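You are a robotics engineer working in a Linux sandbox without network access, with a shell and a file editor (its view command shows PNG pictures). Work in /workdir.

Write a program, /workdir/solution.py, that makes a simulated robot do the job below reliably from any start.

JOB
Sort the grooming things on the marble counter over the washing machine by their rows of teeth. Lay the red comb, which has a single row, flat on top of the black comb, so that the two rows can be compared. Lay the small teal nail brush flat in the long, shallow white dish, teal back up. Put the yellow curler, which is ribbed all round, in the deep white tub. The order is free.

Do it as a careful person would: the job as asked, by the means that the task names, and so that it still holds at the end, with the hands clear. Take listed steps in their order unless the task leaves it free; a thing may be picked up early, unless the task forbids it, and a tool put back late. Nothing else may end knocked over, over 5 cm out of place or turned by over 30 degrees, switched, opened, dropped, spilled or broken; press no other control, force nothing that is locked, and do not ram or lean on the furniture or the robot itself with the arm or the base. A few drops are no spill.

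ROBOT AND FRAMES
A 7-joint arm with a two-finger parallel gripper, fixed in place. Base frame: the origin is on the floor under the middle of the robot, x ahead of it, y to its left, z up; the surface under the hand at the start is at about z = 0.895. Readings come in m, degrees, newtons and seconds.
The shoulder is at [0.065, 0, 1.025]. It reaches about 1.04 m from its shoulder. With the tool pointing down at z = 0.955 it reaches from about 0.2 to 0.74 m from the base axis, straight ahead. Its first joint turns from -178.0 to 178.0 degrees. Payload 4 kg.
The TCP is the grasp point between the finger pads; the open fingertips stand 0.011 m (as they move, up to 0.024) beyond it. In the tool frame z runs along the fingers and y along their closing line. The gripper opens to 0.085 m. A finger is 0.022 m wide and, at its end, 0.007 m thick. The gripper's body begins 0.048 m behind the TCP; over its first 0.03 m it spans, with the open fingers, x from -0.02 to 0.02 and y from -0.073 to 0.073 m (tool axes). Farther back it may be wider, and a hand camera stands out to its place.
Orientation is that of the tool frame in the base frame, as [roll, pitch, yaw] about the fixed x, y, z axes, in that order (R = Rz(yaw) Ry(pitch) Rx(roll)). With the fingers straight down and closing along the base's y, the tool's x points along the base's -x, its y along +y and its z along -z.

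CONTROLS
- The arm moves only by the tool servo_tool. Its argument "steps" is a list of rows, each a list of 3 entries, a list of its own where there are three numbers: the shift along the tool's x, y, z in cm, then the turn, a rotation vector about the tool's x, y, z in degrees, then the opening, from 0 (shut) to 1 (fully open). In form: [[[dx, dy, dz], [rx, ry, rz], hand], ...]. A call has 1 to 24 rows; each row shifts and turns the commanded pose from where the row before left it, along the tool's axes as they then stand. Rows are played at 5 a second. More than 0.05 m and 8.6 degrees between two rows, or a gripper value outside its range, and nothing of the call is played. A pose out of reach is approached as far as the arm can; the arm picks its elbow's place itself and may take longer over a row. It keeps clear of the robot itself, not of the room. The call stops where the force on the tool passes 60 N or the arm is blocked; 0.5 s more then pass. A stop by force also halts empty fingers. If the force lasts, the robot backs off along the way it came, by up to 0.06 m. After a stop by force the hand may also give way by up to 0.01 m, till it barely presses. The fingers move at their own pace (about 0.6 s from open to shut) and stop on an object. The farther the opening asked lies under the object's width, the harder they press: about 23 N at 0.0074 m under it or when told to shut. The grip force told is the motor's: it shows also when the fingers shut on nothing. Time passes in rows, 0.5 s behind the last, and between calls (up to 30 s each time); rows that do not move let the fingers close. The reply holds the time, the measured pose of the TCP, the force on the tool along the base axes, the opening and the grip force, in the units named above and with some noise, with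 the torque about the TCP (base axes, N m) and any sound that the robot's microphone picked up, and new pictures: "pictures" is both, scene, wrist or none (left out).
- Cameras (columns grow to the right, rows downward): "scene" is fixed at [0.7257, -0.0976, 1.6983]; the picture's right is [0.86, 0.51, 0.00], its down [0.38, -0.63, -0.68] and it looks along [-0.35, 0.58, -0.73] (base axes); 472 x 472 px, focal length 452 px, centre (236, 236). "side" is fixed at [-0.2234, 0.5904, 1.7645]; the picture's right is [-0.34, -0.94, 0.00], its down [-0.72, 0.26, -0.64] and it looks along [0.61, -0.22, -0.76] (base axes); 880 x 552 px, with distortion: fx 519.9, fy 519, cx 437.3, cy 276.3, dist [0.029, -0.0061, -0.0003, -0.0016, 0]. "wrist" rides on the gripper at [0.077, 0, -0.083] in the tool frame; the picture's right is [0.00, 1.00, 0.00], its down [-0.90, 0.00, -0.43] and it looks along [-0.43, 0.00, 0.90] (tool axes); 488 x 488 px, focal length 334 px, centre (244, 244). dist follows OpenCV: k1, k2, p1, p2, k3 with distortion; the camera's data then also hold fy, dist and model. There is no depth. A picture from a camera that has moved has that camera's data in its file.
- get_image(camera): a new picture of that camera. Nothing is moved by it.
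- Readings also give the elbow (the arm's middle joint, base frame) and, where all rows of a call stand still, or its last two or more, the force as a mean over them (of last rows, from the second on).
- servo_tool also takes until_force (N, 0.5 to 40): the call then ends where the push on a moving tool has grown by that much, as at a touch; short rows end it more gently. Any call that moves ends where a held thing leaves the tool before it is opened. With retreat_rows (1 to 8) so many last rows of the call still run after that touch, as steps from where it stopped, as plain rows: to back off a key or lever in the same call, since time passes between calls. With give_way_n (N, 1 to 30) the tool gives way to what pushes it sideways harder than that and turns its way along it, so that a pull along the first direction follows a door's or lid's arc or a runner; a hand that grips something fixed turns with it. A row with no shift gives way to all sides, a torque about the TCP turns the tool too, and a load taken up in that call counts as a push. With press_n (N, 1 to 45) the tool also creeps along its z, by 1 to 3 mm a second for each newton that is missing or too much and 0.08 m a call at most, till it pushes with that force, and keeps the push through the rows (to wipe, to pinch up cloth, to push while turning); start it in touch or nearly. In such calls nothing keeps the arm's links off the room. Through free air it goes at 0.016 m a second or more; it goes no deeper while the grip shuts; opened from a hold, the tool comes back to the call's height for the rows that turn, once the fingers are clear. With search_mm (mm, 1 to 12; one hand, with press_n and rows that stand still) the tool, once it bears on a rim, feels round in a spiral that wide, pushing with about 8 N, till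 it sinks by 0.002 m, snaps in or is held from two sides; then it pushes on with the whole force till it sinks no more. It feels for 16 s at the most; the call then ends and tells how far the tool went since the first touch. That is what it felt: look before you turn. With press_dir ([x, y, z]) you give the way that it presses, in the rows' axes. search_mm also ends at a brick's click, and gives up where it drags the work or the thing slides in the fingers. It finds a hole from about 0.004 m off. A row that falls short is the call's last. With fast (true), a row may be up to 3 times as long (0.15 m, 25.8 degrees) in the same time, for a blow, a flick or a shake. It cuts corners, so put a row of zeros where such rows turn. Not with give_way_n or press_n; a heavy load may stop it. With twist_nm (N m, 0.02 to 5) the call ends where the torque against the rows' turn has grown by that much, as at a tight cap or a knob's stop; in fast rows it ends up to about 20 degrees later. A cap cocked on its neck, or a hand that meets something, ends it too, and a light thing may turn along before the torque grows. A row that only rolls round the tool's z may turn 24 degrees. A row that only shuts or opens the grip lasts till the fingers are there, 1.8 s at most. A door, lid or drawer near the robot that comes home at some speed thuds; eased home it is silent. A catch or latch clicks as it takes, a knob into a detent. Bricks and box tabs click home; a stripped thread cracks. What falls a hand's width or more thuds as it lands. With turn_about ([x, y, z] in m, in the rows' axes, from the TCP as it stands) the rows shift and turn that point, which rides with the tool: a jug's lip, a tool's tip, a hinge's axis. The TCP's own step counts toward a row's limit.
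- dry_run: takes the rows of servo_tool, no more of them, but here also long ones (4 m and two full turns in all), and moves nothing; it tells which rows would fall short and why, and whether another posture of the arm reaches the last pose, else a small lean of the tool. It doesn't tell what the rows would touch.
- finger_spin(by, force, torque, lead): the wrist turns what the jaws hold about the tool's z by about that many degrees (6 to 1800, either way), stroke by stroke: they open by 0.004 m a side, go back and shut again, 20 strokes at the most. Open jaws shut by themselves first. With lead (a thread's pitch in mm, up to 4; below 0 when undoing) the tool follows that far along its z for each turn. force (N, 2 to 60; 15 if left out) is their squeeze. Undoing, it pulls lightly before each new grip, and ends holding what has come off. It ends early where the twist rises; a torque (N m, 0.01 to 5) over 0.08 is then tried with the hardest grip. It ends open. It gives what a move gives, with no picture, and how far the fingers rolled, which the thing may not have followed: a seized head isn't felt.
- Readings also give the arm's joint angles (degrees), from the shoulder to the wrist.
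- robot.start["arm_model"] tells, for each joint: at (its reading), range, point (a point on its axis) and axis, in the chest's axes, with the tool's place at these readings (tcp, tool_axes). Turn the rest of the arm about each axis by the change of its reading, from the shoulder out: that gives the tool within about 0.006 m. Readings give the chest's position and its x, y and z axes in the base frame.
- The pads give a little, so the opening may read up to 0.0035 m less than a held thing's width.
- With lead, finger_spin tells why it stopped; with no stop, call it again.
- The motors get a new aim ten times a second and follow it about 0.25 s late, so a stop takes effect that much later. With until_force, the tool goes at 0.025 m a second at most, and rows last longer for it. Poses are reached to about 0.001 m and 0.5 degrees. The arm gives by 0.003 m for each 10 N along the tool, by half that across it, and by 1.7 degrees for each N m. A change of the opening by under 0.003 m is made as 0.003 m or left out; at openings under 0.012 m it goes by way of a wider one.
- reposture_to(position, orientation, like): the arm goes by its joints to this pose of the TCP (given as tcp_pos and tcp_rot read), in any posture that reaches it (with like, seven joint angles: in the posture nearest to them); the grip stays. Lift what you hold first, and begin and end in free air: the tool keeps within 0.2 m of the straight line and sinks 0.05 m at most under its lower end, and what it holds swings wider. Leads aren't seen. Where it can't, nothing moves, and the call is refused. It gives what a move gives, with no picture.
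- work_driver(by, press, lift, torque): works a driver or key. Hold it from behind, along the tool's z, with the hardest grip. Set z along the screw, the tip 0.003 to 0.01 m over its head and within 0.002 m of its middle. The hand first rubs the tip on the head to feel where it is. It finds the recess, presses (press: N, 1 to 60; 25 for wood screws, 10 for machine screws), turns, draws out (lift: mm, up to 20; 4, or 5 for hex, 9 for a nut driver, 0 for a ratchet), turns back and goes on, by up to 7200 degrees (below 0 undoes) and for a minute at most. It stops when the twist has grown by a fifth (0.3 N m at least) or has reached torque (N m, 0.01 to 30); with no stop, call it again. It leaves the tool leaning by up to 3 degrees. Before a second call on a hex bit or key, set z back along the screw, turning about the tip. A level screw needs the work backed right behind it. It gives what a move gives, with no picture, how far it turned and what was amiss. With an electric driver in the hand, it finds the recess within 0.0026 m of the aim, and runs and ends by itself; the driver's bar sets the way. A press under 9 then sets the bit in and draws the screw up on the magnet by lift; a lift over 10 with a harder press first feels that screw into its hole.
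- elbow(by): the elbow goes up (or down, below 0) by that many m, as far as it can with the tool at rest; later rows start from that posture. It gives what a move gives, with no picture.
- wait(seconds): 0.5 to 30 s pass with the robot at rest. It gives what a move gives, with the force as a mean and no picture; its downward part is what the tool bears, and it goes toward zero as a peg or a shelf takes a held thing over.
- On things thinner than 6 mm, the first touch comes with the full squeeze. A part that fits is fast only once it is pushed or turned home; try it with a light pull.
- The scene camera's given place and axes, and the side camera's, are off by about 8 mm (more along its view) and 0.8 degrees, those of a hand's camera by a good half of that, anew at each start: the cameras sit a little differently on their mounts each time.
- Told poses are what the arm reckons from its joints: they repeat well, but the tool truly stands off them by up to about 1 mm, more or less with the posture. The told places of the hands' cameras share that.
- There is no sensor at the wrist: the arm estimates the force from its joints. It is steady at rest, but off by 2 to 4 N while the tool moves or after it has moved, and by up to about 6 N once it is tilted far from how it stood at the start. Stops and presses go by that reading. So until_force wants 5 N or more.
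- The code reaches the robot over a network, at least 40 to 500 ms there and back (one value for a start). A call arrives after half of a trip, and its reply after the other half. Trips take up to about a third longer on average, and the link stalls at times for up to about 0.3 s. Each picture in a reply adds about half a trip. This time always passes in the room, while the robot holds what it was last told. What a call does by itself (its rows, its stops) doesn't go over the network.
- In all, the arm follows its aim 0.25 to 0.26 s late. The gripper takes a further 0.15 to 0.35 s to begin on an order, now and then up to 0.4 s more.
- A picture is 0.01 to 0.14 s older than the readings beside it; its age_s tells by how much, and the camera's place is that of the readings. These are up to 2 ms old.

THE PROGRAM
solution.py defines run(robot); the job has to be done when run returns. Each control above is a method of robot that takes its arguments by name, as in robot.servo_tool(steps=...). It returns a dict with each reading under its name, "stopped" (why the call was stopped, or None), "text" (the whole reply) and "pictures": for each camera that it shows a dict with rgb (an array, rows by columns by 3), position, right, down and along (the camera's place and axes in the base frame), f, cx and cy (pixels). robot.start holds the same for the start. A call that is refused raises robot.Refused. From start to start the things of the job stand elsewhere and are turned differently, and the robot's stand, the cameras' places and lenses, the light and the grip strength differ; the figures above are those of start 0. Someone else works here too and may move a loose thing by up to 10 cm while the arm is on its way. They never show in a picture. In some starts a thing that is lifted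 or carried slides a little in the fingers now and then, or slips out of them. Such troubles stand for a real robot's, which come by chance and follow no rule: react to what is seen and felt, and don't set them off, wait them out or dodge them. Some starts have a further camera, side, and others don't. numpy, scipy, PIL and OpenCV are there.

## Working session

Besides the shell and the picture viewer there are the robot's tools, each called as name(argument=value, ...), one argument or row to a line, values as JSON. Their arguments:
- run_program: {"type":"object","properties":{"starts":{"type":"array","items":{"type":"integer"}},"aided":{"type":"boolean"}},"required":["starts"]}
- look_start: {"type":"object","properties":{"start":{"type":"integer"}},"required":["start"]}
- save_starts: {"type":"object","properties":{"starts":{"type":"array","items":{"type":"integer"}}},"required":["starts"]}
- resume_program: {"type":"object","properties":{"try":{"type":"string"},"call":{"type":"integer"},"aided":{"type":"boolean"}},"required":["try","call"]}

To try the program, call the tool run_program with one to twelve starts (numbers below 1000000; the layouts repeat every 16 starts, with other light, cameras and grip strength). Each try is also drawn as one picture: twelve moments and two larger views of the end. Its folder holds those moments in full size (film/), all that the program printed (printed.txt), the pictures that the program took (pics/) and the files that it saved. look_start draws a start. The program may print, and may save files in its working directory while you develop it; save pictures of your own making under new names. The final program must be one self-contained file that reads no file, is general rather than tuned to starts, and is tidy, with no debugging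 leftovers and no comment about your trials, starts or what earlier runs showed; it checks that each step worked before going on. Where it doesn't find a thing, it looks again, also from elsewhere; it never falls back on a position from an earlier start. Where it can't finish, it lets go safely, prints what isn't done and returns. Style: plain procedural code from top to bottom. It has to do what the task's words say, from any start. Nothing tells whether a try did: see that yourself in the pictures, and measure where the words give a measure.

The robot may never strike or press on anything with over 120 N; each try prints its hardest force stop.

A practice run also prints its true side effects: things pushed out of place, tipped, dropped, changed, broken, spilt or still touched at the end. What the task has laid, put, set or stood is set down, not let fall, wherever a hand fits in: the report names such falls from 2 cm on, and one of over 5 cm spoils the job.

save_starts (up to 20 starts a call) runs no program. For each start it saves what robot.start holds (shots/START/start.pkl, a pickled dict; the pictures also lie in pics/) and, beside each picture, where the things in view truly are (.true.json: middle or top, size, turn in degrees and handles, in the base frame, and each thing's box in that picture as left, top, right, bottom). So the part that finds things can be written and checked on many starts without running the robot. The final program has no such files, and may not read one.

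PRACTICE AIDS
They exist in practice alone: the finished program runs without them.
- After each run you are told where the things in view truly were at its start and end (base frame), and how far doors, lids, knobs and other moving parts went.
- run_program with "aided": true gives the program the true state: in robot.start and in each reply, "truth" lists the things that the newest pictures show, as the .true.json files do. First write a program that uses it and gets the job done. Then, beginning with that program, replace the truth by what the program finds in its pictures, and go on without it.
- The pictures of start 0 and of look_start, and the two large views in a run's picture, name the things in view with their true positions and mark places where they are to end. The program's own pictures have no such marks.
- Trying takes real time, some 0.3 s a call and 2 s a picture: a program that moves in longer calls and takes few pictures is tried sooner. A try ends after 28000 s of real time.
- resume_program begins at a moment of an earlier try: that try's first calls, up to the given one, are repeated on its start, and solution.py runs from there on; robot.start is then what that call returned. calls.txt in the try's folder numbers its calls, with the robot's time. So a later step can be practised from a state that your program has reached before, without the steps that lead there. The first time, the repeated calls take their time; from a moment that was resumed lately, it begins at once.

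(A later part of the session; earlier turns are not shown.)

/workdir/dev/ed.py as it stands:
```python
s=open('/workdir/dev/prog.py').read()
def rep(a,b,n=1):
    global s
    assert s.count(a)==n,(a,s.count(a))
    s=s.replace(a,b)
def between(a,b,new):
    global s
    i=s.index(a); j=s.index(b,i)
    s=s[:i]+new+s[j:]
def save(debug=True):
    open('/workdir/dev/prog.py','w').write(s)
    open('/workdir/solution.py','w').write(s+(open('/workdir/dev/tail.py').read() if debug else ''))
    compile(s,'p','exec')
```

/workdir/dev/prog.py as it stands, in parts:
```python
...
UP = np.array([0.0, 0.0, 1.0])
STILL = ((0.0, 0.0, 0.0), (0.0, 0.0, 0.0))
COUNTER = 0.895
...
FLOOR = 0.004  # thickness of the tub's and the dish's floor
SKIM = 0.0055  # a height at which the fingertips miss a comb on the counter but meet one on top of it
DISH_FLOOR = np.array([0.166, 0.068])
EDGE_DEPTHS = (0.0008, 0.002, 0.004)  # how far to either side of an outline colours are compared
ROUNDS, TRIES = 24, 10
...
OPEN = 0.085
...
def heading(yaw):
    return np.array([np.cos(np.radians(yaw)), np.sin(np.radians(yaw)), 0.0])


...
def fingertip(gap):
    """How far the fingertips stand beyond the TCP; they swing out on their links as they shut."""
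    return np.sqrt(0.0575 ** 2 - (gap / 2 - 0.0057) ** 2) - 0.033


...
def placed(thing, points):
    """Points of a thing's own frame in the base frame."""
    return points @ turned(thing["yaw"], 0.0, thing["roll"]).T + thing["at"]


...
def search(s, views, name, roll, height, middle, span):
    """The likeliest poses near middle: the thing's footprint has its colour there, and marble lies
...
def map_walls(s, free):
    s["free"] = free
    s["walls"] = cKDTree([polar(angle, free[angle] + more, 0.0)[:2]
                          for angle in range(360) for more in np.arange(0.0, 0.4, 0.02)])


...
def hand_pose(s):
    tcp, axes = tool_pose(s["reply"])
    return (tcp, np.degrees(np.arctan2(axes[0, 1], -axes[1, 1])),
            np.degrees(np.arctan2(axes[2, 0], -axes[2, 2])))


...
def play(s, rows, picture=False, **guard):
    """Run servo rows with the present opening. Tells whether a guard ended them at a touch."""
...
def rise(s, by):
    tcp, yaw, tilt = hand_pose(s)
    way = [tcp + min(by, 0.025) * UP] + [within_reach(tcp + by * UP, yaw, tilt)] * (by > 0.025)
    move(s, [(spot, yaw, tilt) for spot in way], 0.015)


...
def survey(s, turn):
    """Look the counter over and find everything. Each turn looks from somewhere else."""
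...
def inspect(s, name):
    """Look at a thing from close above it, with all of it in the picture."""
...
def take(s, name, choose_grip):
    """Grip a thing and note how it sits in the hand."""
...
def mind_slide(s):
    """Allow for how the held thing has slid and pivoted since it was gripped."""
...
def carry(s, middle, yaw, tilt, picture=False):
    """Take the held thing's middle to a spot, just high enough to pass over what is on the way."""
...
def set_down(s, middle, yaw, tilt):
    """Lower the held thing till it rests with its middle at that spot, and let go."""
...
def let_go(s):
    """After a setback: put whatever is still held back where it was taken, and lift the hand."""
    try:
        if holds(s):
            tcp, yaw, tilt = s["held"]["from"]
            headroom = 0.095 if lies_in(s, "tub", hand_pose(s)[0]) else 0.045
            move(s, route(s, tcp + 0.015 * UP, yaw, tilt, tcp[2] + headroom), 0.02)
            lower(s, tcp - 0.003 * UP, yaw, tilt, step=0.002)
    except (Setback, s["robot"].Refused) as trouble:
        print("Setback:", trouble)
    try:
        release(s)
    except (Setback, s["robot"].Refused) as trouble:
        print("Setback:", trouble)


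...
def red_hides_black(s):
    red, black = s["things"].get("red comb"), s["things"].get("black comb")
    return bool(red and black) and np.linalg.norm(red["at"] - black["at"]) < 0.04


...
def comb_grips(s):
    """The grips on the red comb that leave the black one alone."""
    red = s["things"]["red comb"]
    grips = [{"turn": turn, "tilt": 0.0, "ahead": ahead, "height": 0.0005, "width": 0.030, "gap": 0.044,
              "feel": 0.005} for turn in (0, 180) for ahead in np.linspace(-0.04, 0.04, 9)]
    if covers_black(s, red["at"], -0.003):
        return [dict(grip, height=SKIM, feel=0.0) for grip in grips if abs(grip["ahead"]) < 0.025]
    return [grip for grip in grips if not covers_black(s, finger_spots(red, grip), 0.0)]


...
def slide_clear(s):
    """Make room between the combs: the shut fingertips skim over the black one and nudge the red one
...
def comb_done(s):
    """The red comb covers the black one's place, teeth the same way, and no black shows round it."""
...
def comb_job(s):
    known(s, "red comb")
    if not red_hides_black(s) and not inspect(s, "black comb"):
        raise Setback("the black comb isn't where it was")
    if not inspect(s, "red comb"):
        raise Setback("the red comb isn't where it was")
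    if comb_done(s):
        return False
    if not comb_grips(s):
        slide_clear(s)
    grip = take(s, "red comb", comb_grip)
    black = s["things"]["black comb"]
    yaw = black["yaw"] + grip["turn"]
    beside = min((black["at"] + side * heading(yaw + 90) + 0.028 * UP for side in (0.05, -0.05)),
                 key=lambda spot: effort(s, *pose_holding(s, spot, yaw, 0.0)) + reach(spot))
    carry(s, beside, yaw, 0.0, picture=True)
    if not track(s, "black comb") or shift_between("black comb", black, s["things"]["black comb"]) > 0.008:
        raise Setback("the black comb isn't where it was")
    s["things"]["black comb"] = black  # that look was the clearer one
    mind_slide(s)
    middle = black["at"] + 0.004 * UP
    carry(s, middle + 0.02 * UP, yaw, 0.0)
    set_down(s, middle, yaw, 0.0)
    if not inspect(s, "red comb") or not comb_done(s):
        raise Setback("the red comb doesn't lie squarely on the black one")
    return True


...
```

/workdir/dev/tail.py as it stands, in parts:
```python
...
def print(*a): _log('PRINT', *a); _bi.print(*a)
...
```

```bash
cd /workdir; cp solution.py dev/final_16of16.py; cat > dev/t_regrip.py <<'E'

_H = [0.0055]
_grips0 = comb_grips
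def comb_grips(s):
    return [dict(g, height=_H[0]) if not g["feel"] else g for g in _grips0(s)]
def _truth(s):
    return sorted([np.round(np.array(t.get('middle', t.get('position', [0,0,0]))), 4).tolist() for t in s['reply'].get('truth', []) if 'comb' in t.get('name', '')], key=lambda p: p[2])
def run(robot):
    s = {"robot": robot, "reply": robot.start, "gap": OPEN, "held": None, "things": {}, "mount": np.zeros(6)}
    map_walls(s, np.full(360, 0.55))
    survey(s, 0)
    inspect(s, "black comb"); inspect(s, "red comb")
    take(s, "red comb", comb_grip)
    for off, h in [(0.005, 0.0055), (0.005, 0.0045), (-0.005, 0.0045), (0.009, 0.0045), (-0.009, 0.0045), (0.005, 0.0038), (-0.005, 0.0038), (-0.009, 0.0038)]:
        try:
            black = s["things"]["black comb"]
            yaw = black["yaw"] + s["held"]["grip"]["turn"]
            middle = black["at"] + 0.004 * UP + off * heading(black["yaw"] + 90)
            carry(s, middle + 0.02 * UP, yaw, 0.0)
            set_down(s, middle, yaw, 0.0)
            inspect(s, "red comb")
            t0 = _truth(s)
            for k in range(4):
                _H[0] = h - 0.001 * k
                try:
                    take(s, "red comb", comb_grip)
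                    z = hand_pose(s)[0][2] - fingertip(0.03) - COUNTER
                    rise(s, 0.025); play(s, [STILL] * 3, picture=True)
                    print(f"off {off} h {_H[0]:.4f} HELD z {z:.4f} gap {s['reply']['finger_gap']:.4f}", t0, '->', _truth(s))
                    break
                except Setback as e:
                    print(f"off {off} h {_H[0]:.4f} MISS", e)
                    let_go(s); inspect(s, "red comb")
        except Exception as e:
            print('abort', repr(e)); return
E
cat dev/prog.py dev/t_regrip.py > solution.py; ls shots | head -3; python - <<'E'
import json,glob
f=glob.glob('/workdir/shots/*/pics/*.true.json')+glob.glob('/workdir/shots/*/*.true.json')
print(open(f[0]).read()[:700])
E
```

```text
0
1
10
{"time_s": 0.0, "things": [{"name": "comb", "centre": [0.311, 0.433, 0.897], "size": [0.17, 0.03, 0.004], "yaw": 58.0, "tilt": 0, "foot_top_z": [0.895, 0.899], "box": [250, 256, 373, 334]}, {"name": "comb", "centre": [0.458, 0.382, 0.897], "size": [0.17, 0.03, 0.004], "yaw": -62.0, "tilt": 0, "foot_top_z": [0.895, 0.899], "box": [213, 354, 328, 410]}, {"name": "bench nail brush", "centre": [0.178, 0.447, 0.911], "size": [0.08, 0.034, 0.032], "yaw": -81.0, "tilt": 0, "foot_top_z": [0.895, 0.927], "box": [303, 176, 386, 221]}, {"name": "wax disc dish", "top": [0.218, 0.673, 0.899], "size": [0.166, 0.068], "yaw": -45.0}, {"name": "hair curler", "centre": [0.423, 0.255, 0.925], "size": [0.038, 0
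```

```bash
cd /workdir; python - <<'E'
s=open('dev/t_regrip.py').read()
i=s.index('def _truth'); j=s.index('def run')
s=s[:i]+'''def _truth(s):
    T = s['reply'].get('truth', [])
    T = T.get('things', []) if isinstance(T, dict) else T
    return sorted([t['centre'] + [t['yaw']] for t in T if t['name'] == 'comb'], key=lambda p: p[2])
'''+s[j:]
open('dev/t_regrip.py','w').write(s)
E
cat dev/prog.py dev/t_regrip.py > solution.py; python -c "compile(open('/workdir/solution.py').read(),'s','exec')"
```

```text
(no output)
```

run_program(
  starts=[8,3,13,21],
  aided=true,
)

```text
start 8: the program ran to its end; ended at 82 s after 32 calls; force stops 0; side effects: none; picture: runs/023_start8/film.png
truly, at the start (base frame, m): comb middle [0.33, 0.335, 0.897], turned 179.0 degrees; comb middle [0.616, 0.344, 0.897], turned -19.0 degrees; bench nail brush middle [0.271, 0.496, 0.911], turned 130.0 degrees; wax disc dish top [0.243, 0.648, 0.899], turned -45.0 degrees; hair curler middle [0.452, 0.24, 0.925], turned -1.0 degrees
truly, at the end (base frame, m): comb middle [0.534, 0.357, 0.901], turned -60.0 degrees; comb middle [0.616, 0.344, 0.897], turned -19.0 degrees; bench nail brush middle [0.271, 0.496, 0.911], turned 130.0 degrees; wax disc dish top [0.243, 0.648, 0.899], turned -45.0 degrees; hair curler middle [0.452, 0.24, 0.925], turned -1.0 degrees; cotton wool ball middle [0.39, 0.494, 0.902]; white plastic tub middle [0.751, 0.508, 0.934], turned -45.0 degrees; hair curler middle [0.779, 0.536, 0.929], turned -45.0 degrees; washing machine programme dial middle [0.34, 0.261, 0.757], turned to 0.0 degrees (shut 0.0, open 270.0); manicure case middle [0.846, 0.589, 0.971], turned -45.0 degrees; right trainer middle [0.934, 0.291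, 1.1], turned 134.0 degrees; wax disc dish middle [0.243, 0.648, 0.901], turned -45.0 degrees; washing machine half load key middle [0.175, 0.432, 0.768], slid to -0.0 (shut 0.0, open 0.004); right woven basket middle [0.482, 0.805, 1.02], turned -45.0 degrees
truly, parts that move: washing machine programme dial turns from 0 (shut) to 270 (open) degrees: 0 at the start, 0 to 0 on the way, 0 at the end; right woven basket lid turns from 0 (shut) to 92 (open) degrees: -0 at the start, -0 to -0 on the way, -0 at the end; washing machine half load key slides from 0 (shut) to 4 (open) mm: -0 at the start, -0 to -0 on the way, -0 at the end; washing machine power key slides from 0 (shut) to 4 (open) mm: -0 at the start, -0 to -0 on the way, -0 at the end; washing machine soap drawer slides from 0 (shut) to 150 (open) mm: 0 at the start, 0 to 0 on the way, 0 at the end
abort Setback('the red comb slipped out of the fingers')

start 3: the program ran to its end; ended at 142 s after 62 calls; force stops 0; side effects: none; picture: runs/023_start3/film.png
truly, at the start (base frame, m): comb middle [0.311, 0.433, 0.897], turned 58.0 degrees; comb middle [0.458, 0.382, 0.897], turned -62.0 degrees; bench nail brush middle [0.178, 0.447, 0.911], turned -81.0 degrees; wax disc dish top [0.218, 0.673, 0.899], turned -45.0 degrees; hair curler middle [0.423, 0.255, 0.925], turned -1.0 degrees; cotton wool ball middle [0.39, 0.494, 0.902]; washing machine half load key middle [0.175, 0.432, 0.768], slid to -0.0 (shut 0.0, open 0.004); washing machine power key middle [0.147, 0.46, 0.768], slid to -0.0 (shut 0.0, open 0.004); wax disc dish middle [0.218, 0.673, 0.901], turned -45.0 degrees
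truly, at the end (base frame, m): comb middle [0.461, 0.386, 0.901], turned -88.0 degrees; comb middle [0.459, 0.382, 0.897], turned -62.0 degrees; bench nail brush middle [0.178, 0.447, 0.911], turned -81.0 degrees; wax disc dish top [0.218, 0.673, 0.899], turned -45.0 degrees; hair curler middle [0.423, 0.255, 0.925], turned -1.0 degrees; cotton wool ball middle [0.39, 0.494, 0.902]; washing machine programme dial middle [0.34, 0.261, 0.757], turned to 0.0 degrees (shut 0.0, open 270.0); white plastic tub middle [0.725, 0.533, 0.934], turned -45.0 degrees; hair curler middle [0.754, 0.562, 0.929], turned -45.0 degrees; wax disc dish middle [0.218, 0.673, 0.901], turned -45.0 degrees; right woven basket middle [0.482, 0.805, 1.02], turned -45.0 degrees; manicure case middle [0.821, 0.615, 0.971], turned -45.0 degrees
truly, parts that move: washing machine half load key slides from 0 (shut) to 4 (open) mm: -0 at the start, -0 to -0 on the way, -0 at the end; washing machine power key slides from 0 (shut) to 4 (open) mm: -0 at the start, -0 to -0 on the way, -0 at the end; washing machine programme dial turns from 0 (shut) to 270 (open) degrees: 0 at the start, 0 to 0 on the way, 0 at the end; right woven basket lid turns from 0 (shut) to 92 (open) degrees: -0 at the start, -0 to -0 on the way, -0 at the end; washing machine soap drawer slides from 0 (shut) to 150 (open) mm: 0 at the start, 0 to 0 on the way, 0 at the end; washing machine door turns from 0 (shut) to 125 (open) degrees: 0 at the start, 0 to 0 on the way, 0 at the end
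off 0.005 h 0.0055 MISS the fingers didn't get hold of the red comb
off 0.005 h 0.0045 MISS the red comb slipped out of the fingers
off 0.005 h 0.0035 HELD z 0.0040 gap 0.0301 [[0.458, 0.382, 0.897, -62.0], [0.463, 0.388, 0.901, -62.0]] -> [[0.459, 0.382, 0.897, -62.0], [0.465, 0.388, 0.925, -62.0]]
abort Setback('the red comb slipped out of the fingers')

start 13: the program ran to its end; ended at 161 s after 81 calls; force stops 0; side effects: none; picture: runs/023_start13/film.png
truly, at the start (base frame, m): comb middle [0.431, 0.098, 0.897], turned -48.0 degrees; comb middle [0.537, 0.221, 0.897], turned 47.0 degrees; bench nail brush middle [0.204, 0.313, 0.911], turned 177.0 degrees; wax disc dish top [0.227, 0.53, 0.899], turned 168.0 degrees; hair curler middle [0.339, 0.285, 0.925], turned -115.0 degrees; white plastic tub top [0.666, 0.344, 0.899], turned -45.0 degrees; cotton wool ball middle [0.32, 0.423, 0.902]; wax disc dish middle [0.227, 0.53, 0.901], turned 168.0 degrees; washing machine programme dial middle [0.269, 0.19, 0.757], turned to 0.0 degrees (shut 0.0, open 270.0)
truly, at the end (base frame, m): comb middle [0.534, 0.226, 0.901], turned 38.0 degrees; comb middle [0.538, 0.22, 0.897], turned 46.0 degrees; bench nail brush middle [0.204, 0.313, 0.911], turned 177.0 degrees; wax disc dish top [0.227, 0.53, 0.899], turned 168.0 degrees; hair curler middle [0.339, 0.285, 0.925], turned -115.0 degrees; white plastic tub top [0.666, 0.344, 0.899], turned -45.0 degrees; white plastic tub middle [0.666, 0.344, 0.934], turned -45.0 degrees; hair curler middle [0.694, 0.372, 0.929], turned -45.0 degrees; cotton wool ball middle [0.32, 0.423, 0.902]; washing machine programme dial middle [0.269, 0.19, 0.757], turned to 0.0 degrees (shut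 0.0, open 270.0); manicure case middle [0.762, 0.425, 0.971], turned -45.0 degrees; right trainer middle [0.864, 0.22, 1.1], turned 134.0 degrees; white sock basket middle [0.923, 0.16, 0.92], turned -45.0 degrees; right trainer middle [0.864, 0.22, 0.741], turned 134.0 degrees; dotted shoe rack clear flap middle [0.867, -0.034, 1.016], turned to -0.0 degrees (shut 0.0, open 170.0); wax disc dish middle [0.227, 0.53, 0.901], turned 168.0 degrees
truly, parts that move: washing machine programme dial turns from 0 (shut) to 270 (open) degrees: 0 at the start, 0 to 0 on the way, 0 at the end; right woven basket lid turns from 0 (shut) to 92 (open) degrees: -0 at the start, -0 to -0 on the way, -0 at the end; towel radiator return valve turns from 0 (shut) to 180 (open) degrees: 180 at the start, 180 to 180 on the way, 180 at the end; dotted shoe rack clear flap turns from 0 (shut) to 170 (open) degrees: -0 at the start, -0 to -0 on the way, -0 at the end; washing machine half load key slides from 0 (shut) to 4 (open) mm: -0 at the start, -0 to -0 on the way, -0 at the end; washing machine power key slides from 0 (shut) to 4 (open) mm: -0 at the start, -0 to -0 on the way, -0 at the end
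off 0.005 h 0.0055 HELD z 0.0060 gap 0.0300 [[0.538, 0.22, 0.897, 47.0], [0.534, 0.224, 0.901, 47.0]] -> [[0.538, 0.22, 0.897, 47.0], [0.534, 0.224, 0.927, 47.0]]
abort Setback('the red comb slipped out of the fingers')

start 21: the program ran to its end; ended at 326 s after 153 calls; force stops 0; side effects: comb red is still touched; picture: runs/023_start21/film.png
truly, at the start (base frame, m): comb middle [0.345, 0.194, 0.897], turned -159.0 degrees; comb middle [0.499, 0.189, 0.897], turned -110.0 degrees; bench nail brush middle [0.111, 0.432, 0.911], turned 159.0 degrees; wax disc dish top [0.227, 0.552, 0.899], turned 155.0 degrees; hair curler middle [0.291, 0.393, 0.925], turned -43.0 degrees; white plastic tub top [0.668, 0.449, 0.899], turned -45.0 degrees; wax disc dish middle [0.227, 0.552, 0.901], turned 155.0 degrees; cotton wool ball middle [0.319, 0.424, 0.902]; washing machine power key middle [0.076, 0.389, 0.768], slid to -0.0 (shut 0.0, open 0.004); washing machine half load key middle [0.104, 0.361, 0.768], slid to -0.0 (shut 0.0, open 0.004); washing machine soap drawer middle [0.016, 0.55, 0.777], slid to 0.0 (shut 0.0, open 0.15)
truly, at the end (base frame, m): comb middle [0.492, 0.19, 0.926], turned -110.0 degrees; comb middle [0.5, 0.19, 0.897], turned -110.0 degrees; bench nail brush middle [0.111, 0.432, 0.911], turned 159.0 degrees; wax disc dish top [0.227, 0.552, 0.899], turned 155.0 degrees; hair curler middle [0.291, 0.393, 0.925], turned -43.0 degrees; white plastic tub top [0.668, 0.449, 0.899], turned -45.0 degrees; washing machine programme dial middle [0.269, 0.19, 0.757], turned to 0.0 degrees (shut 0.0, open 270.0); cotton wool ball middle [0.319, 0.424, 0.902]; white plastic tub middle [0.668, 0.449, 0.934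], turned -45.0 degrees; hair curler middle [0.696, 0.478, 0.929], turned -45.0 degrees; right trainer middle [0.863, 0.22, 1.1], turned 134.0 degrees; dotted shoe rack clear flap middle [0.867, -0.034, 1.016], turned to -0.0 degrees (shut 0.0, open 170.0); white sock basket middle [0.923, 0.16, 0.92], turned -45.0 degrees
truly, parts that move: washing machine power key slides from 0 (shut) to 4 (open) mm: -0 at the start, -0 to -0 on the way, -0 at the end; washing machine half load key slides from 0 (shut) to 4 (open) mm: -0 at the start, -0 to -0 on the way, -0 at the end; washing machine soap drawer slides from 0 (shut) to 150 (open) mm: 0 at the start, 0 to 0 on the way, 0 at the end; washing machine programme dial turns from 0 (shut) to 270 (open) degrees: 0 at the start, 0 to 0 on the way, 0 at the end; right woven basket lid turns from 0 (shut) to 92 (open) degrees: -0 at the start, -0 to -0 on the way, -0 at the end; towel radiator return valve turns from 0 (shut) to 180 (open) degrees: 180 at the start, 180 to 180 on the way, 180 at the end; dotted shoe rack clear flap turns from 0 (shut) to 170 (open) degrees: -0 at the start, -0 to -0 on the way, -0 at the end
off 0.005 h 0.0055 HELD z 0.0053 gap 0.0301 [[0.499, 0.189, 0.897, -110.0], [0.505, 0.187, 0.901, -110.0]] -> [[0.499, 0.189, 0.897, -110.0], [0.506, 0.186, 0.925, -110.0]]
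off 0.005 h 0.0045 HELD z 0.0043 gap 0.0301 [[0.499, 0.189, 0.897, -110.0], [0.505, 0.187, 0.901, -110.0]] -> [[0.499, 0.189, 0.897, -110.0], [0.506, 0.186, 0.926, -111.0]]
off -0.005 h 0.0045 HELD z 0.0042 gap 0.0301 [[0.499, 0.189, 0.897, -110.0], [0.495, 0.19, 0.901, -110.0]] -> [[0.499, 0.189, 0.897, -110.0], [0.496, 0.189, 0.926, -109.0]]
off 0.009 h 0.0045 HELD z 0.0045 gap 0.0301 [[0.499, 0.19, 0.897, -110.0], [0.507, 0.186, 0.901, -110.0]] -> [[0.499, 0.19, 0.897, -110.0], [0.508, 0.185, 0.926, -110.0]]
off -0.009 h 0.0045 HELD z 0.0039 gap 0.0301 [[0.5, 0.189, 0.897, -110.0], [0.493, 0.192, 0.901, -110.0]] -> [[0.5, 0.189, 0.897, -110.0], [0.495, 0.191, 0.926, -110.0]]
off 0.005 h 0.0038 HELD z 0.0044 gap 0.0301 [[0.5, 0.19, 0.897, -110.0], [0.504, 0.186, 0.901, -110.0]] -> [[0.5, 0.19, 0.897, -110.0], [0.505, 0.185, 0.926, -110.0]]
off -0.005 h 0.0038 HELD z 0.0047 gap 0.0301 [[0.5, 0.19, 0.897, -110.0], [0.494, 0.189, 0.901, -110.0]] -> [[0.5, 0.19, 0.897, -110.0], [0.496, 0.189, 0.926, -109.0]]
off -0.009 h 0.0038 HELD z 0.0039 gap 0.0301 [[0.5, 0.19, 0.897, -110.0], [0.491, 0.19, 0.901, -110.0]] -> [[0.5, 0.19, 0.897, -110.0], [0.492, 0.19, 0.926, -110.0]]
```

```bash
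cd /workdir; for d in runs/0{1[5-9],2[0-3]}_start*; do n=${d##*start}; c=$(grep -c -i "setback\|abort\|MISS" $d/printed.txt); [ "$c" != 0 ] && echo "$d (layout $((n%16))): $(grep -i 'setback\|abort\|MISS' $d/printed.txt | sed 's/Setback: //' | tr '\n' ';')"; done; P=runs/023_start3/pics; ls $P | grep wrist.png | tr '\n' ' '; ls runs/023_start13/pics | grep wrist.png | tr '\n' ' '; tail -8 runs/023_start3/calls.txt;  tail -8 runs/023_start13/calls.txt
```

```text
runs/015_start51 (layout 3): TEST toppled curler;
runs/016_start62 (layout 14): the black comb isn't where it was;
runs/017_start67 (layout 3): the red comb slipped out of the fingers;the red comb slipped out of the fingers;
runs/017_start69 (layout 5): the arm fell short of its aim;the arm fell short of its aim;the red comb slipped out of the fingers;
runs/017_start71 (layout 7): the red comb slipped out of the fingers;
runs/018_start72 (layout 8): the curler slipped out of the fingers;
runs/018_start74 (layout 10): the red comb slipped out of the fingers;
runs/019_start83 (layout 3): the red comb slipped out of the fingers;
runs/019_start85 (layout 5): the black comb isn't in sight;
runs/020_start90 (layout 10): the curler no longer lies as it did;
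runs/020_start92 (layout 12): the red comb slipped out of the fingers;the red comb slipped out of the fingers;
runs/020_start94 (layout 14): the brush slipped out of the fingers;the red comb slipped out of the fingers;
runs/020_start95 (layout 15): the red comb slipped out of the fingers;
runs/022_start104 (layout 8): the red comb slipped out of the fingers;the fingers didn't get hold of the red comb;the fingers didn't get hold of the red comb;the fingers didn't get hold of the red comb;
runs/023_start13 (layout 13): abort Setback('the red comb slipped out of the fingers');
runs/023_start3 (layout 3): off 0.005 h 0.0055 MISS the fingers didn't get hold of the red comb;off 0.005 h 0.0045 MISS the red comb slipped out of the fingers;abort Setback('the red comb slipped out of the fingers');
runs/023_start8 (layout 8): abort Setback('the red comb slipped out of the fingers');
000_wrist.png 002_wrist.png 006_wrist.png 008_wrist.png 009_wrist.png 012_wrist.png 018_wrist.png 022_wrist.png 023_wrist.png 025_wrist.png 026_wrist.png 029_wrist.png 033_wrist.png 044_wrist.png 049_wrist.png 050_wrist.png 053_wrist.png 054_wrist.png 058_wrist.png 059_wrist.png 061_wrist.png 063_wrist.png 065_wrist.png 070_wrist.png 071_wrist.png 072_wrist.png 075_wrist.png 076_wrist.png 079_wrist.png 000_wrist.png 002_wrist.png 006_wrist.png 008_wrist.png 009_wrist.png 012_wrist.png 017_wrist.png 026_wrist.png 037_wrist.png 052_wrist.png 053_wrist.png 056_wrist.png 060_wrist.png 085_wrist.png 094_wrist.png 096_wrist.png 098_wrist.png 099_wrist.png 102_wrist.png 55 129.9 s servo_tool
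56 131.2 s servo_tool
57 134.0 s servo_tool
58 136.1 s servo_tool
59 137.4 s servo_tool
60 138.6 s servo_tool
61 140.8 s servo_tool
62 142.3 s servo_tool
74 147.3 s servo_tool
75 150.5 s servo_tool
76 152.0 s servo_tool
77 154.9 s servo_tool
78 157.1 s servo_tool
79 158.6 s servo_tool
80 159.9 s servo_tool
81 161.2 s servo_tool
```

```bash
cd /workdir/dev; python - <<'E'
from ed import *
import ed
rep('''SKIM = 0.0055  # a height at which the fingertips miss a comb on the counter but meet one on top of it
''','''SKIM = 0.0055  # a height at which the fingertips miss a comb on the counter but meet one on top of it
GRAZE = 0.0038  # the lowest that they can shut over a comb on the counter without taking it along
''')
rep('dict(grip, height=SKIM, feel=0.0)','dict(grip, height=GRAZE, feel=0.0)')
save(debug=False)
E
cat > t_regrip2.py <<'E'

def _truth(s):
    T = s['reply'].get('truth', [])
    T = T.get('things', []) if isinstance(T, dict) else T
    return sorted([t['centre'] + [t['yaw']] for t in T if t['name'] == 'comb'], key=lambda p: p[2])
def _retry(s, f, tag):
    for k in range(5):
        try:
            if k: survey(s, k)
            return f()
        except Setback as e:
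            print('  ', tag, 'Setback', e); let_go(s)
def run(robot):
    s = {"robot": robot, "reply": robot.start, "gap": OPEN, "held": None, "things": {}, "mount": np.zeros(6)}
    map_walls(s, np.full(360, 0.55))
    survey(s, 0)
    _retry(s, lambda: comb_job(s), 'first')
    for along, off, dy in [(0.02, 0, 0), (0, 0.003, 8), (0.005, 0, 25), (0, -0.008, -15), (0, 0.0105, 0), (-0.01, -0.004, -50)]:
        def misplace():
            inspect(s, "red comb")
            grip = take(s, "red comb", comb_grip)
            black = s["things"]["black comb"]
            yaw = black["yaw"] + grip["turn"] + dy
            middle = placed(black, np.array([along, off, 0.004]))
            carry(s, middle + 0.02 * UP, yaw, 0.0)
            set_down(s, middle, yaw, 0.0)
            inspect(s, "red comb")
        _retry(s, misplace, 'misplace')
        t0 = _truth(s)
        _retry(s, lambda: comb_job(s), 'job')
        print((along, off, dy), t0, '->', _truth(s), comb_done(s))
E
cd ..; cat dev/prog.py dev/t_regrip2.py > solution.py; python -c "compile(open('/workdir/solution.py').read(),'s','exec')"
```

```text
(no output)
```

run_program(
  starts=[8,3,16,22],
  aided=true,
)

```text
start 8: the program ran to its end; ended at 901 s after 389 calls; force stops 0; side effects: none; picture: runs/024_start8/film.png
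truly, at the start (base frame, m): comb middle [0.33, 0.335, 0.897], turned 179.0 degrees; comb middle [0.616, 0.344, 0.897], turned -19.0 degrees; bench nail brush middle [0.271, 0.496, 0.911], turned 130.0 degrees; wax disc dish top [0.243, 0.648, 0.899], turned -45.0 degrees; hair curler middle [0.452, 0.24, 0.925], turned -1.0 degrees
truly, at the end (base frame, m): comb middle [0.62, 0.347, 0.901], turned -19.0 degrees; comb middle [0.617, 0.347, 0.897], turned -19.0 degrees; bench nail brush middle [0.271, 0.496, 0.911], turned 130.0 degrees; wax disc dish top [0.243, 0.648, 0.899], turned -45.0 degrees; hair curler middle [0.452, 0.24, 0.925], turned -1.0 degrees; white plastic tub middle [0.751, 0.508, 0.934], turned -45.0 degrees; cotton wool ball middle [0.39, 0.494, 0.902]; hair curler middle [0.779, 0.536, 0.929], turned -45.0 degrees; washing machine programme dial middle [0.34, 0.261, 0.757], turned to 0.0 degrees (shut 0.0, open 270.0); right trainer middle [0.934, 0.291, 1.1], turned 134.0 degrees; manicure case middle [0.846, 0.589, 0.971], turned -45.0 degrees; white sock basket middle [0.994, 0.231, 0.92], turned -45.0 degrees
truly, parts that move: washing machine programme dial turns from 0 (shut) to 270 (open) degrees: 0 at the start, 0 to 0 on the way, 0 at the end; right woven basket lid turns from 0 (shut) to 92 (open) degrees: -0 at the start, -0 to -0 on the way, -0 at the end; washing machine half load key slides from 0 (shut) to 4 (open) mm: -0 at the start, -0 to -0 on the way, -0 at the end; washing machine power key slides from 0 (shut) to 4 (open) mm: -0 at the start, -0 to -0 on the way, -0 at the end; washing machine soap drawer slides from 0 (shut) to 150 (open) mm: 0 at the start, 0 to 0 on the way, 0 at the end; dotted shoe rack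 clear flap turns from 0 (shut) to 170 (open) degrees: -0 at the start, -0 to -0 on the way, -0 at the end; towel radiator return valve turns from 0 (shut) to 180 (open) degrees: 180 at the start, 180 to 180 on the way, 180 at the end
(0.02, 0, 0) [[0.616, 0.344, 0.897, -19.0], [0.637, 0.339, 0.901, -19.0]] -> [[0.616, 0.346, 0.897, -19.0], [0.617, 0.345, 0.901, -19.0]] True
(0, 0.003, 8) [[0.616, 0.346, 0.897, -19.0], [0.62, 0.347, 0.901, -11.0]] -> [[0.617, 0.346, 0.897, -19.0], [0.618, 0.346, 0.901, -19.0]] True
   misplace Setback the red comb slipped out of the fingers
   misplace Setback there is no room for the fingers beside the red comb
   misplace Setback there is no room for the fingers beside the red comb
   misplace Setback there is no room for the fingers beside the red comb
   misplace Setback there is no room for the fingers beside the red comb
(0.005, 0, 25) [[0.617, 0.346, 0.897, -19.0], [0.624, 0.367, 0.9, -19.0]] -> [[0.617, 0.348, 0.897, -19.0], [0.619, 0.344, 0.901, -19.0]] True
   job Setback the red comb slipped out of the fingers
(0, -0.008, -15) [[0.617, 0.348, 0.897, -19.0], [0.616, 0.337, 0.901, -34.0]] -> [[0.617, 0.347, 0.897, -19.0], [0.615, 0.346, 0.901, -18.0]] True
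(0, 0.0105, 0) [[0.616, 0.347, 0.897, -19.0], [0.619, 0.355, 0.901, -19.0]] -> [[0.617, 0.348, 0.897, -19.0], [0.618, 0.344, 0.901, -19.0]] True
   misplace Setback the red comb slipped out of the fingers
   job Setback the red comb slipped out of the fingers
(-0.01, -0.004, -50) [[0.617, 0.347, 0.897, -19.0], [0.607, 0.344, 0.901, -68.0]] -> [[0.617, 0.347, 0.897, -19.0], [0.62, 0.347, 0.901, -19.0]] True

start 3: the program ran to its end; ended at 673 s after 286 calls; force stops 0; side effects: none; picture: runs/024_start3/film.png
truly, at the start (base frame, m): comb middle [0.311, 0.433, 0.897], turned 58.0 degrees; comb middle [0.458, 0.382, 0.897], turned -62.0 degrees; bench nail brush middle [0.178, 0.447, 0.911], turned -81.0 degrees; wax disc dish top [0.218, 0.673, 0.899], turned -45.0 degrees; hair curler middle [0.423, 0.255, 0.925], turned -1.0 degrees; cotton wool ball middle [0.39, 0.494, 0.902]; washing machine half load key middle [0.175, 0.432, 0.768], slid to -0.0 (shut 0.0, open 0.004); washing machine power key middle [0.147, 0.46, 0.768], slid to -0.0 (shut 0.0, open 0.004); wax disc dish middle [0.218, 0.673, 0.901], turned -45.0 degrees
truly, at the end (base frame, m): comb middle [0.459, 0.385, 0.901], turned -61.0 degrees; comb middle [0.459, 0.384, 0.897], turned -61.0 degrees; bench nail brush middle [0.178, 0.447, 0.911], turned -81.0 degrees; wax disc dish top [0.218, 0.673, 0.899], turned -45.0 degrees; hair curler middle [0.423, 0.255, 0.925], turned -1.0 degrees; cotton wool ball middle [0.39, 0.494, 0.902]; washing machine programme dial middle [0.34, 0.261, 0.757], turned to 0.0 degrees (shut 0.0, open 270.0); white plastic tub middle [0.725, 0.533, 0.934], turned -45.0 degrees; hair curler middle [0.754, 0.562, 0.929],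 turned -45.0 degrees; wax disc dish middle [0.218, 0.673, 0.901], turned -45.0 degrees; right woven basket middle [0.482, 0.805, 1.02], turned -45.0 degrees; light blue cleaning cloth middle [0.471, 0.781, 1.171], its own corners [[0.446, 0.789, 1.155], [0.521, 0.73, 1.157], [0.563, 0.794, 1.155], [0.384, 0.873, 1.158]], 41% lying open; manicure case middle [0.821, 0.615, 0.971], turned -45.0 degrees; right woven basket lid middle [0.481, 0.803, 1.15], turned to -0.0 degrees (shut 0.0, open 92.0)
truly, parts that move: washing machine half load key slides from 0 (shut) to 4 (open) mm: -0 at the start, -0 to -0 on the way, -0 at the end; washing machine power key slides from 0 (shut) to 4 (open) mm: -0 at the start, -0 to -0 on the way, -0 at the end; washing machine programme dial turns from 0 (shut) to 270 (open) degrees: 0 at the start, 0 to 0 on the way, 0 at the end; right woven basket lid turns from 0 (shut) to 92 (open) degrees: -0 at the start, -0 to -0 on the way, -0 at the end; washing machine soap drawer slides from 0 (shut) to 150 (open) mm: 0 at the start, 0 to 0 on the way, 0 at the end; washing machine door turns from 0 (shut) to 125 (open) degrees: 0 at the start, 0 to 0 on the way, 0 at the end
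   first Setback the red comb slipped out of the fingers
   job Setback the red comb slipped out of the fingers
   job Setback the red comb slipped out of the fingers
(0.02, 0, 0) [[0.459, 0.383, 0.897, -61.0], [0.469, 0.365, 0.901, -61.0]] -> [[0.459, 0.383, 0.897, -61.0], [0.459, 0.385, 0.901, -61.0]] True
(0, 0.003, 8) [[0.459, 0.383, 0.897, -61.0], [0.463, 0.383, 0.901, -53.0]] -> [[0.458, 0.383, 0.897, -61.0], [0.46, 0.382, 0.901, -60.0]] True
(0.005, 0, 25) [[0.458, 0.383, 0.897, -61.0], [0.464, 0.378, 0.901, -36.0]] -> [[0.458, 0.383, 0.897, -61.0], [0.46, 0.382, 0.901, -61.0]] True
(0, -0.008, -15) [[0.458, 0.383, 0.897, -61.0], [0.453, 0.377, 0.901, -76.0]] -> [[0.459, 0.383, 0.897, -61.0], [0.46, 0.382, 0.901, -61.0]] True
(0, 0.0105, 0) [[0.458, 0.383, 0.897, -61.0], [0.469, 0.387, 0.901, -61.0]] -> [[0.458, 0.384, 0.897, -61.0], [0.461, 0.382, 0.901, -61.0]] True
(-0.01, -0.004, -50) [[0.459, 0.384, 0.897, -61.0], [0.45, 0.387, 0.901, -111.0]] -> [[0.459, 0.384, 0.897, -61.0], [0.459, 0.385, 0.901, -61.0]] True

start 16: the program ran to its end; ended at 487 s after 191 calls; force stops 0; side effects: none; picture: runs/024_start16/film.png
truly, at the start (base frame, m): comb middle [0.35, 0.389, 0.897], turned 120.0 degrees; comb middle [0.546, 0.252, 0.897], turned 12.0 degrees; bench nail brush middle [0.239, 0.488, 0.911], turned 125.0 degrees; wax disc dish top [0.181, 0.639, 0.899], turned -45.0 degrees; hair curler middle [0.38, 0.26, 0.925], turned -91.0 degrees; white plastic tub top [0.689, 0.499, 0.899], turned -45.0 degrees; cotton wool ball middle [0.39, 0.424, 0.902]; washing machine programme dial middle [0.34, 0.19, 0.757], turned to 0.0 degrees (shut 0.0, open 270.0)
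truly, at the end (base frame, m): comb middle [0.548, 0.251, 0.901], turned 12.0 degrees; comb middle [0.544, 0.252, 0.897], turned 12.0 degrees; bench nail brush middle [0.239, 0.488, 0.911], turned 125.0 degrees; wax disc dish top [0.181, 0.639, 0.899], turned -45.0 degrees; hair curler middle [0.38, 0.26, 0.925], turned -91.0 degrees; white plastic tub top [0.689, 0.499, 0.899], turned -45.0 degrees; cotton wool ball middle [0.39, 0.424, 0.902]; white plastic tub middle [0.689, 0.499, 0.934], turned -45.0 degrees; hair curler middle [0.717, 0.528, 0.929], turned -45.0 degrees; washing machine programme dial middle [0.34, 0.19, 0.757], turned to 0.0 degrees (shut 0.0, open 270.0); manicure case middle [0.784, 0.581, 0.971], turned -45.0 degrees
truly, parts that move: washing machine programme dial turns from 0 (shut) to 270 (open) degrees: 0 at the start, 0 to 0 on the way, 0 at the end; right woven basket lid turns from 0 (shut) to 92 (open) degrees: -0 at the start, -0 to -0 on the way, -0 at the end; towel radiator return valve turns from 0 (shut) to 180 (open) degrees: 180 at the start, 180 to 180 on the way, 180 at the end
(0.02, 0, 0) [[0.547, 0.25, 0.897, 12.0], [0.569, 0.256, 0.901, 12.0]] -> [[0.547, 0.25, 0.897, 12.0], [0.546, 0.253, 0.901, 12.0]] True
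(0, 0.003, 8) [[0.546, 0.251, 0.897, 12.0], [0.547, 0.254, 0.901, 20.0]] -> [[0.546, 0.252, 0.897, 12.0], [0.548, 0.252, 0.901, 12.0]] True
(0.005, 0, 25) [[0.546, 0.25, 0.897, 12.0], [0.553, 0.253, 0.901, 38.0]] -> [[0.544, 0.251, 0.897, 12.0], [0.546, 0.252, 0.901, 12.0]] True
(0, -0.008, -15) [[0.545, 0.252, 0.897, 12.0], [0.551, 0.244, 0.901, -3.0]] -> [[0.545, 0.251, 0.897, 12.0], [0.55, 0.251, 0.901, 12.0]] True
(0, 0.0105, 0) [[0.545, 0.25, 0.897, 12.0], [0.544, 0.262, 0.901, 12.0]] -> [[0.544, 0.252, 0.897, 12.0], [0.547, 0.252, 0.901, 13.0]] True
(-0.01, -0.004, -50) [[0.545, 0.253, 0.897, 12.0], [0.538, 0.246, 0.901, -38.0]] -> [[0.544, 0.252, 0.897, 12.0], [0.548, 0.251, 0.901, 12.0]] True

start 22: the program ran to its end; ended at 1625 s after 734 calls; force stops 0; side effects: none; picture: runs/024_start22/film.png
truly, at the start (base frame, m): comb middle [0.342, 0.244, 0.897], turned -53.0 degrees; comb middle [0.559, 0.297, 0.897], turned -69.0 degrees; bench nail brush middle [0.182, 0.431, 0.911], turned -31.0 degrees; wax disc dish top [0.238, 0.521, 0.899], turned 151.0 degrees; hair curler middle [0.44, 0.13, 0.925], turned -103.0 degrees; white plastic tub top [0.728, 0.405, 0.899], turned -45.0 degrees; cotton wool ball middle [0.355, 0.459, 0.902]; washing machine programme dial middle [0.304, 0.225, 0.757], turned to 0.0 degrees (shut 0.0, open 270.0)
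truly, at the end (base frame, m): comb middle [0.561, 0.296, 0.901], turned -69.0 degrees; comb middle [0.561, 0.297, 0.897], turned -70.0 degrees; bench nail brush middle [0.182, 0.431, 0.911], turned -31.0 degrees; wax disc dish top [0.238, 0.521, 0.899], turned 151.0 degrees; hair curler middle [0.44, 0.13, 0.925], turned -103.0 degrees; white plastic tub top [0.728, 0.405, 0.899], turned -45.0 degrees; white plastic tub middle [0.728, 0.405, 0.934], turned -45.0 degrees; cotton wool ball middle [0.355, 0.459, 0.902]; hair curler middle [0.756, 0.433, 0.929], turned -45.0 degrees; washing machine programme dial middle [0.304, 0.225, 0.757], turned to 0.0 degrees (shut 0.0, open 270.0); manicure case middle [0.823, 0.486, 0.971], turned -45.0 degrees; wax disc dish middle [0.238, 0.521, 0.901], turned 151.0 degrees
truly, parts that move: washing machine programme dial turns from 0 (shut) to 270 (open) degrees: 0 at the start, 0 to 0 on the way, 0 at the end; right woven basket lid turns from 0 (shut) to 92 (open) degrees: -0 at the start, -0 to -0 on the way, -0 at the end; towel radiator return valve turns from 0 (shut) to 180 (open) degrees: 180 at the start, 180 to 180 on the way, 180 at the end; dotted shoe rack clear flap turns from 0 (shut) to 170 (open) degrees: -0 at the start, -0 to -0 on the way, -0 at the end
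   misplace Setback the red comb slipped out of the fingers
   misplace Setback the red comb slipped out of the fingers
   job Setback the red comb slipped out of the fingers
   job Setback the red comb doesn't lie squarely on the black one
(0.02, 0, 0) [[0.564, 0.298, 0.897, -70.0], [0.568, 0.279, 0.901, -69.0]] -> [[0.561, 0.297, 0.897, -70.0], [0.561, 0.297, 0.901, -69.0]] True
   job Setback the red comb doesn't lie squarely on the black one
   job Setback the red comb doesn't lie squarely on the black one
(0, 0.003, 8) [[0.562, 0.298, 0.897, -70.0], [0.563, 0.298, 0.901, -61.0]] -> [[0.563, 0.299, 0.897, -70.0], [0.561, 0.295, 0.901, -69.0]] True
   job Setback the red comb slipped out of the fingers
   job Setback the red comb doesn't lie squarely on the black one
   job Setback the red comb slipped out of the fingers
   job Setback the fingers didn't get hold of the red comb
Setback: the arm fell short of its aim
   job Setback the red comb doesn't lie squarely on the black one
(0.005, 0, 25) [[0.564, 0.299, 0.897, -70.0], [0.562, 0.293, 0.901, -45.0]] -> [[0.562, 0.297, 0.897, -70.0], [0.561, 0.297, 0.901, -69.0]] False
   misplace Setback the red comb slipped out of the fingers
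   job Setback the red comb doesn't lie squarely on the black one
(0, -0.008, -15) [[0.563, 0.297, 0.897, -70.0], [0.554, 0.293, 0.901, -84.0]] -> [[0.563, 0.297, 0.897, -70.0], [0.561, 0.296, 0.901, -69.0]] True
   misplace Setback the red comb slipped out of the fingers
   misplace Setback there is no room for the fingers beside the red comb
   misplace Setback there is no room for the fingers beside the red comb
   misplace Setback there is no room for the fingers beside the red comb
   misplace Setback there is no room for the fingers beside the red comb
(0, 0.0105, 0) [[0.562, 0.297, 0.897, -70.0], [0.571, 0.302, 0.901, -69.0]] -> [[0.563, 0.297, 0.897, -70.0], [0.561, 0.296, 0.901, -69.0]] True
(-0.01, -0.004, -50) [[0.562, 0.297, 0.897, -70.0], [0.553, 0.307, 0.901, -119.0]] -> [[0.561, 0.297, 0.897, -70.0], [0.561, 0.296, 0.901, -69.0]] True
```

```bash
cd /workdir; python - <<'E'
import glob,re,numpy as np
rows=[]
for d in sorted(glob.glob('runs/0[12][0-9]_start*')):
    if int(d[5:8])<17: continue
    try: T=open(d+'/trace.txt').read().split('\n')
    except: continue
    last='';prev=None
    for l in T:
        if l.startswith('t'): last=l
        m=re.search(r'-> black comb \[\s*([\d.]+)\s+([\d.]+)\s*\] yaw([-\d.]+) roll0 m([\d.]+) s([\d.]+)',l)
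        if m:
            p=np.array([float(m[1]),float(m[2])]); y=float(m[3])
            if 'carry' in last and prev is not None:
                a=np.radians(prev[1]); dd=p-prev[0]
                rows.append((d[5:],1000*dd@[np.cos(a),np.sin(a)],1000*dd@[-np.sin(a),np.cos(a)],y-prev[1],float(m[4]),float(m[5])))
            else: prev=(p,y)
for r in rows: print('%s along %.1f across %.1f yaw %.1f m%.2f s%.2f'%r)
E
```

```text
017_start64 along 0.5 across 0.8 yaw -0.5 m0.47 s0.70
017_start65 along -0.0 across -1.0 yaw -0.1 m0.79 s0.64
017_start66 along -1.3 across -1.3 yaw 0.1 m0.80 s0.54
017_start67 along -0.9 across -0.1 yaw 0.1 m0.75 s0.69
017_start68 along -0.0 across -0.6 yaw 0.2 m0.84 s0.52
017_start69 along 2.4 across 0.8 yaw -0.3 m0.64 s0.61
017_start70 along -0.0 across -0.9 yaw -0.2 m0.81 s0.58
017_start71 along 0.9 across -0.6 yaw 0.0 m0.60 s0.70
018_start72 along -0.1 across 1.1 yaw -0.2 m0.56 s0.63
018_start73 along -1.5 across 0.0 yaw 0.2 m0.68 s0.63
018_start74 along 2.0 across -1.2 yaw 0.9 m0.74 s0.47
018_start74 along -0.0 across -0.9 yaw 0.0 m0.85 s0.61
018_start75 along -0.4 across -1.1 yaw 0.0 m0.78 s0.57
018_start76 along 0.5 across 0.5 yaw 0.2 m0.81 s0.56
018_start77 along 0.0 across 1.1 yaw 0.0 m0.73 s0.48
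018_start78 along 0.1 across -0.6 yaw -0.3 m0.86 s0.50
018_start79 along -0.0 across 0.3 yaw 0.2 m0.68 s0.61
019_start80 along 0.0 across 0.1 yaw 0.1 m0.57 s0.68
019_start81 along -0.0 across -0.9 yaw 0.3 m0.70 s0.51
019_start82 along -0.0 across -0.3 yaw -0.3 m0.80 s0.62
019_start83 along -1.0 across -2.2 yaw -0.1 m0.74 s0.68
019_start84 along -0.0 across -0.3 yaw 0.1 m0.84 s0.52
019_start85 along 0.1 across 0.1 yaw -0.7 m0.65 s0.66
019_start86 along -0.0 across -0.6 yaw -0.6 m0.76 s0.42
019_start87 along 0.0 across -0.6 yaw -0.2 m0.79 s0.68
020_start88 along 1.0 across -0.4 yaw -0.3 m0.83 s0.64
020_start89 along 0.0 across -0.2 yaw 0.3 m0.68 s0.63
020_start90 along -1.0 across -1.7 yaw 0.0 m0.75 s0.58
020_start91 along -1.0 across -0.7 yaw -0.3 m0.70 s0.41
020_start92 along 0.1 across 0.1 yaw -0.2 m0.77 s0.42
020_start93 along 0.0 across 0.1 yaw -0.2 m0.63 s0.58
020_start94 along 0.0 across -0.4 yaw -0.2 m0.81 s0.50
020_start95 along 3.6 across 0.3 yaw 0.1 m0.69 s0.63
```

```bash
cd /workdir/dev; python - <<'E'
from ed import *
rep('''    if not red_hides_black(s) and not inspect(s, "black comb"):
''','''    hidden = red_hides_black(s)
    if not hidden and not inspect(s, "black comb"):
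''')
rep('''    s["things"]["black comb"] = black  # that look was the clearer one
    mind_slide(s)
    middle = black["at"] + 0.004 * UP
''','''    if not hidden:
        s["things"]["black comb"] = black  # that look was the clearer one
    mind_slide(s)
    black = s["things"]["black comb"]
    middle, yaw = black["at"] + 0.004 * UP, black["yaw"] + grip["turn"]
''')
save(debug=False)
t=open('t_regrip2.py').read()
t=t.replace('''            grip = take(s, "red comb", comb_grip)
''','''            if not comb_grips(s): slide_clear(s)
            grip = take(s, "red comb", comb_grip)
''')
open('t_regrip2.py','w').write(t)
E
cd ..; cat dev/prog.py dev/t_regrip2.py dev/tail.py > solution.py; python -c "compile(open('/workdir/solution.py').read(),'s','exec')"; sed -n '/^def comb_job/,/^# ---/p' dev/prog.py
```

```text
def comb_job(s):
    known(s, "red comb")
    hidden = red_hides_black(s)
    if not hidden and not inspect(s, "black comb"):
        raise Setback("the black comb isn't where it was")
    if not inspect(s, "red comb"):
        raise Setback("the red comb isn't where it was")
    if comb_done(s):
        return False
    if not comb_grips(s):
        slide_clear(s)
    grip = take(s, "red comb", comb_grip)
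    black = s["things"]["black comb"]
    yaw = black["yaw"] + grip["turn"]
    beside = min((black["at"] + side * heading(yaw + 90) + 0.028 * UP for side in (0.05, -0.05)),
                 key=lambda spot: effort(s, *pose_holding(s, spot, yaw, 0.0)) + reach(spot))
    carry(s, beside, yaw, 0.0, picture=True)
    if not track(s, "black comb") or shift_between("black comb", black, s["things"]["black comb"]) > 0.008:
        raise Setback("the black comb isn't where it was")
    if not hidden:
        s["things"]["black comb"] = black  # that look was the clearer one
    mind_slide(s)
    black = s["things"]["black comb"]
    middle, yaw = black["at"] + 0.004 * UP, black["yaw"] + grip["turn"]
    carry(s, middle + 0.02 * UP, yaw, 0.0)
    set_down(s, middle, yaw, 0.0)
    if not inspect(s, "red comb") or not comb_done(s):
        raise Setback("the red comb doesn't lie squarely on the black one")
    return True


# ---------------------------------------------------------------- the whole job
```

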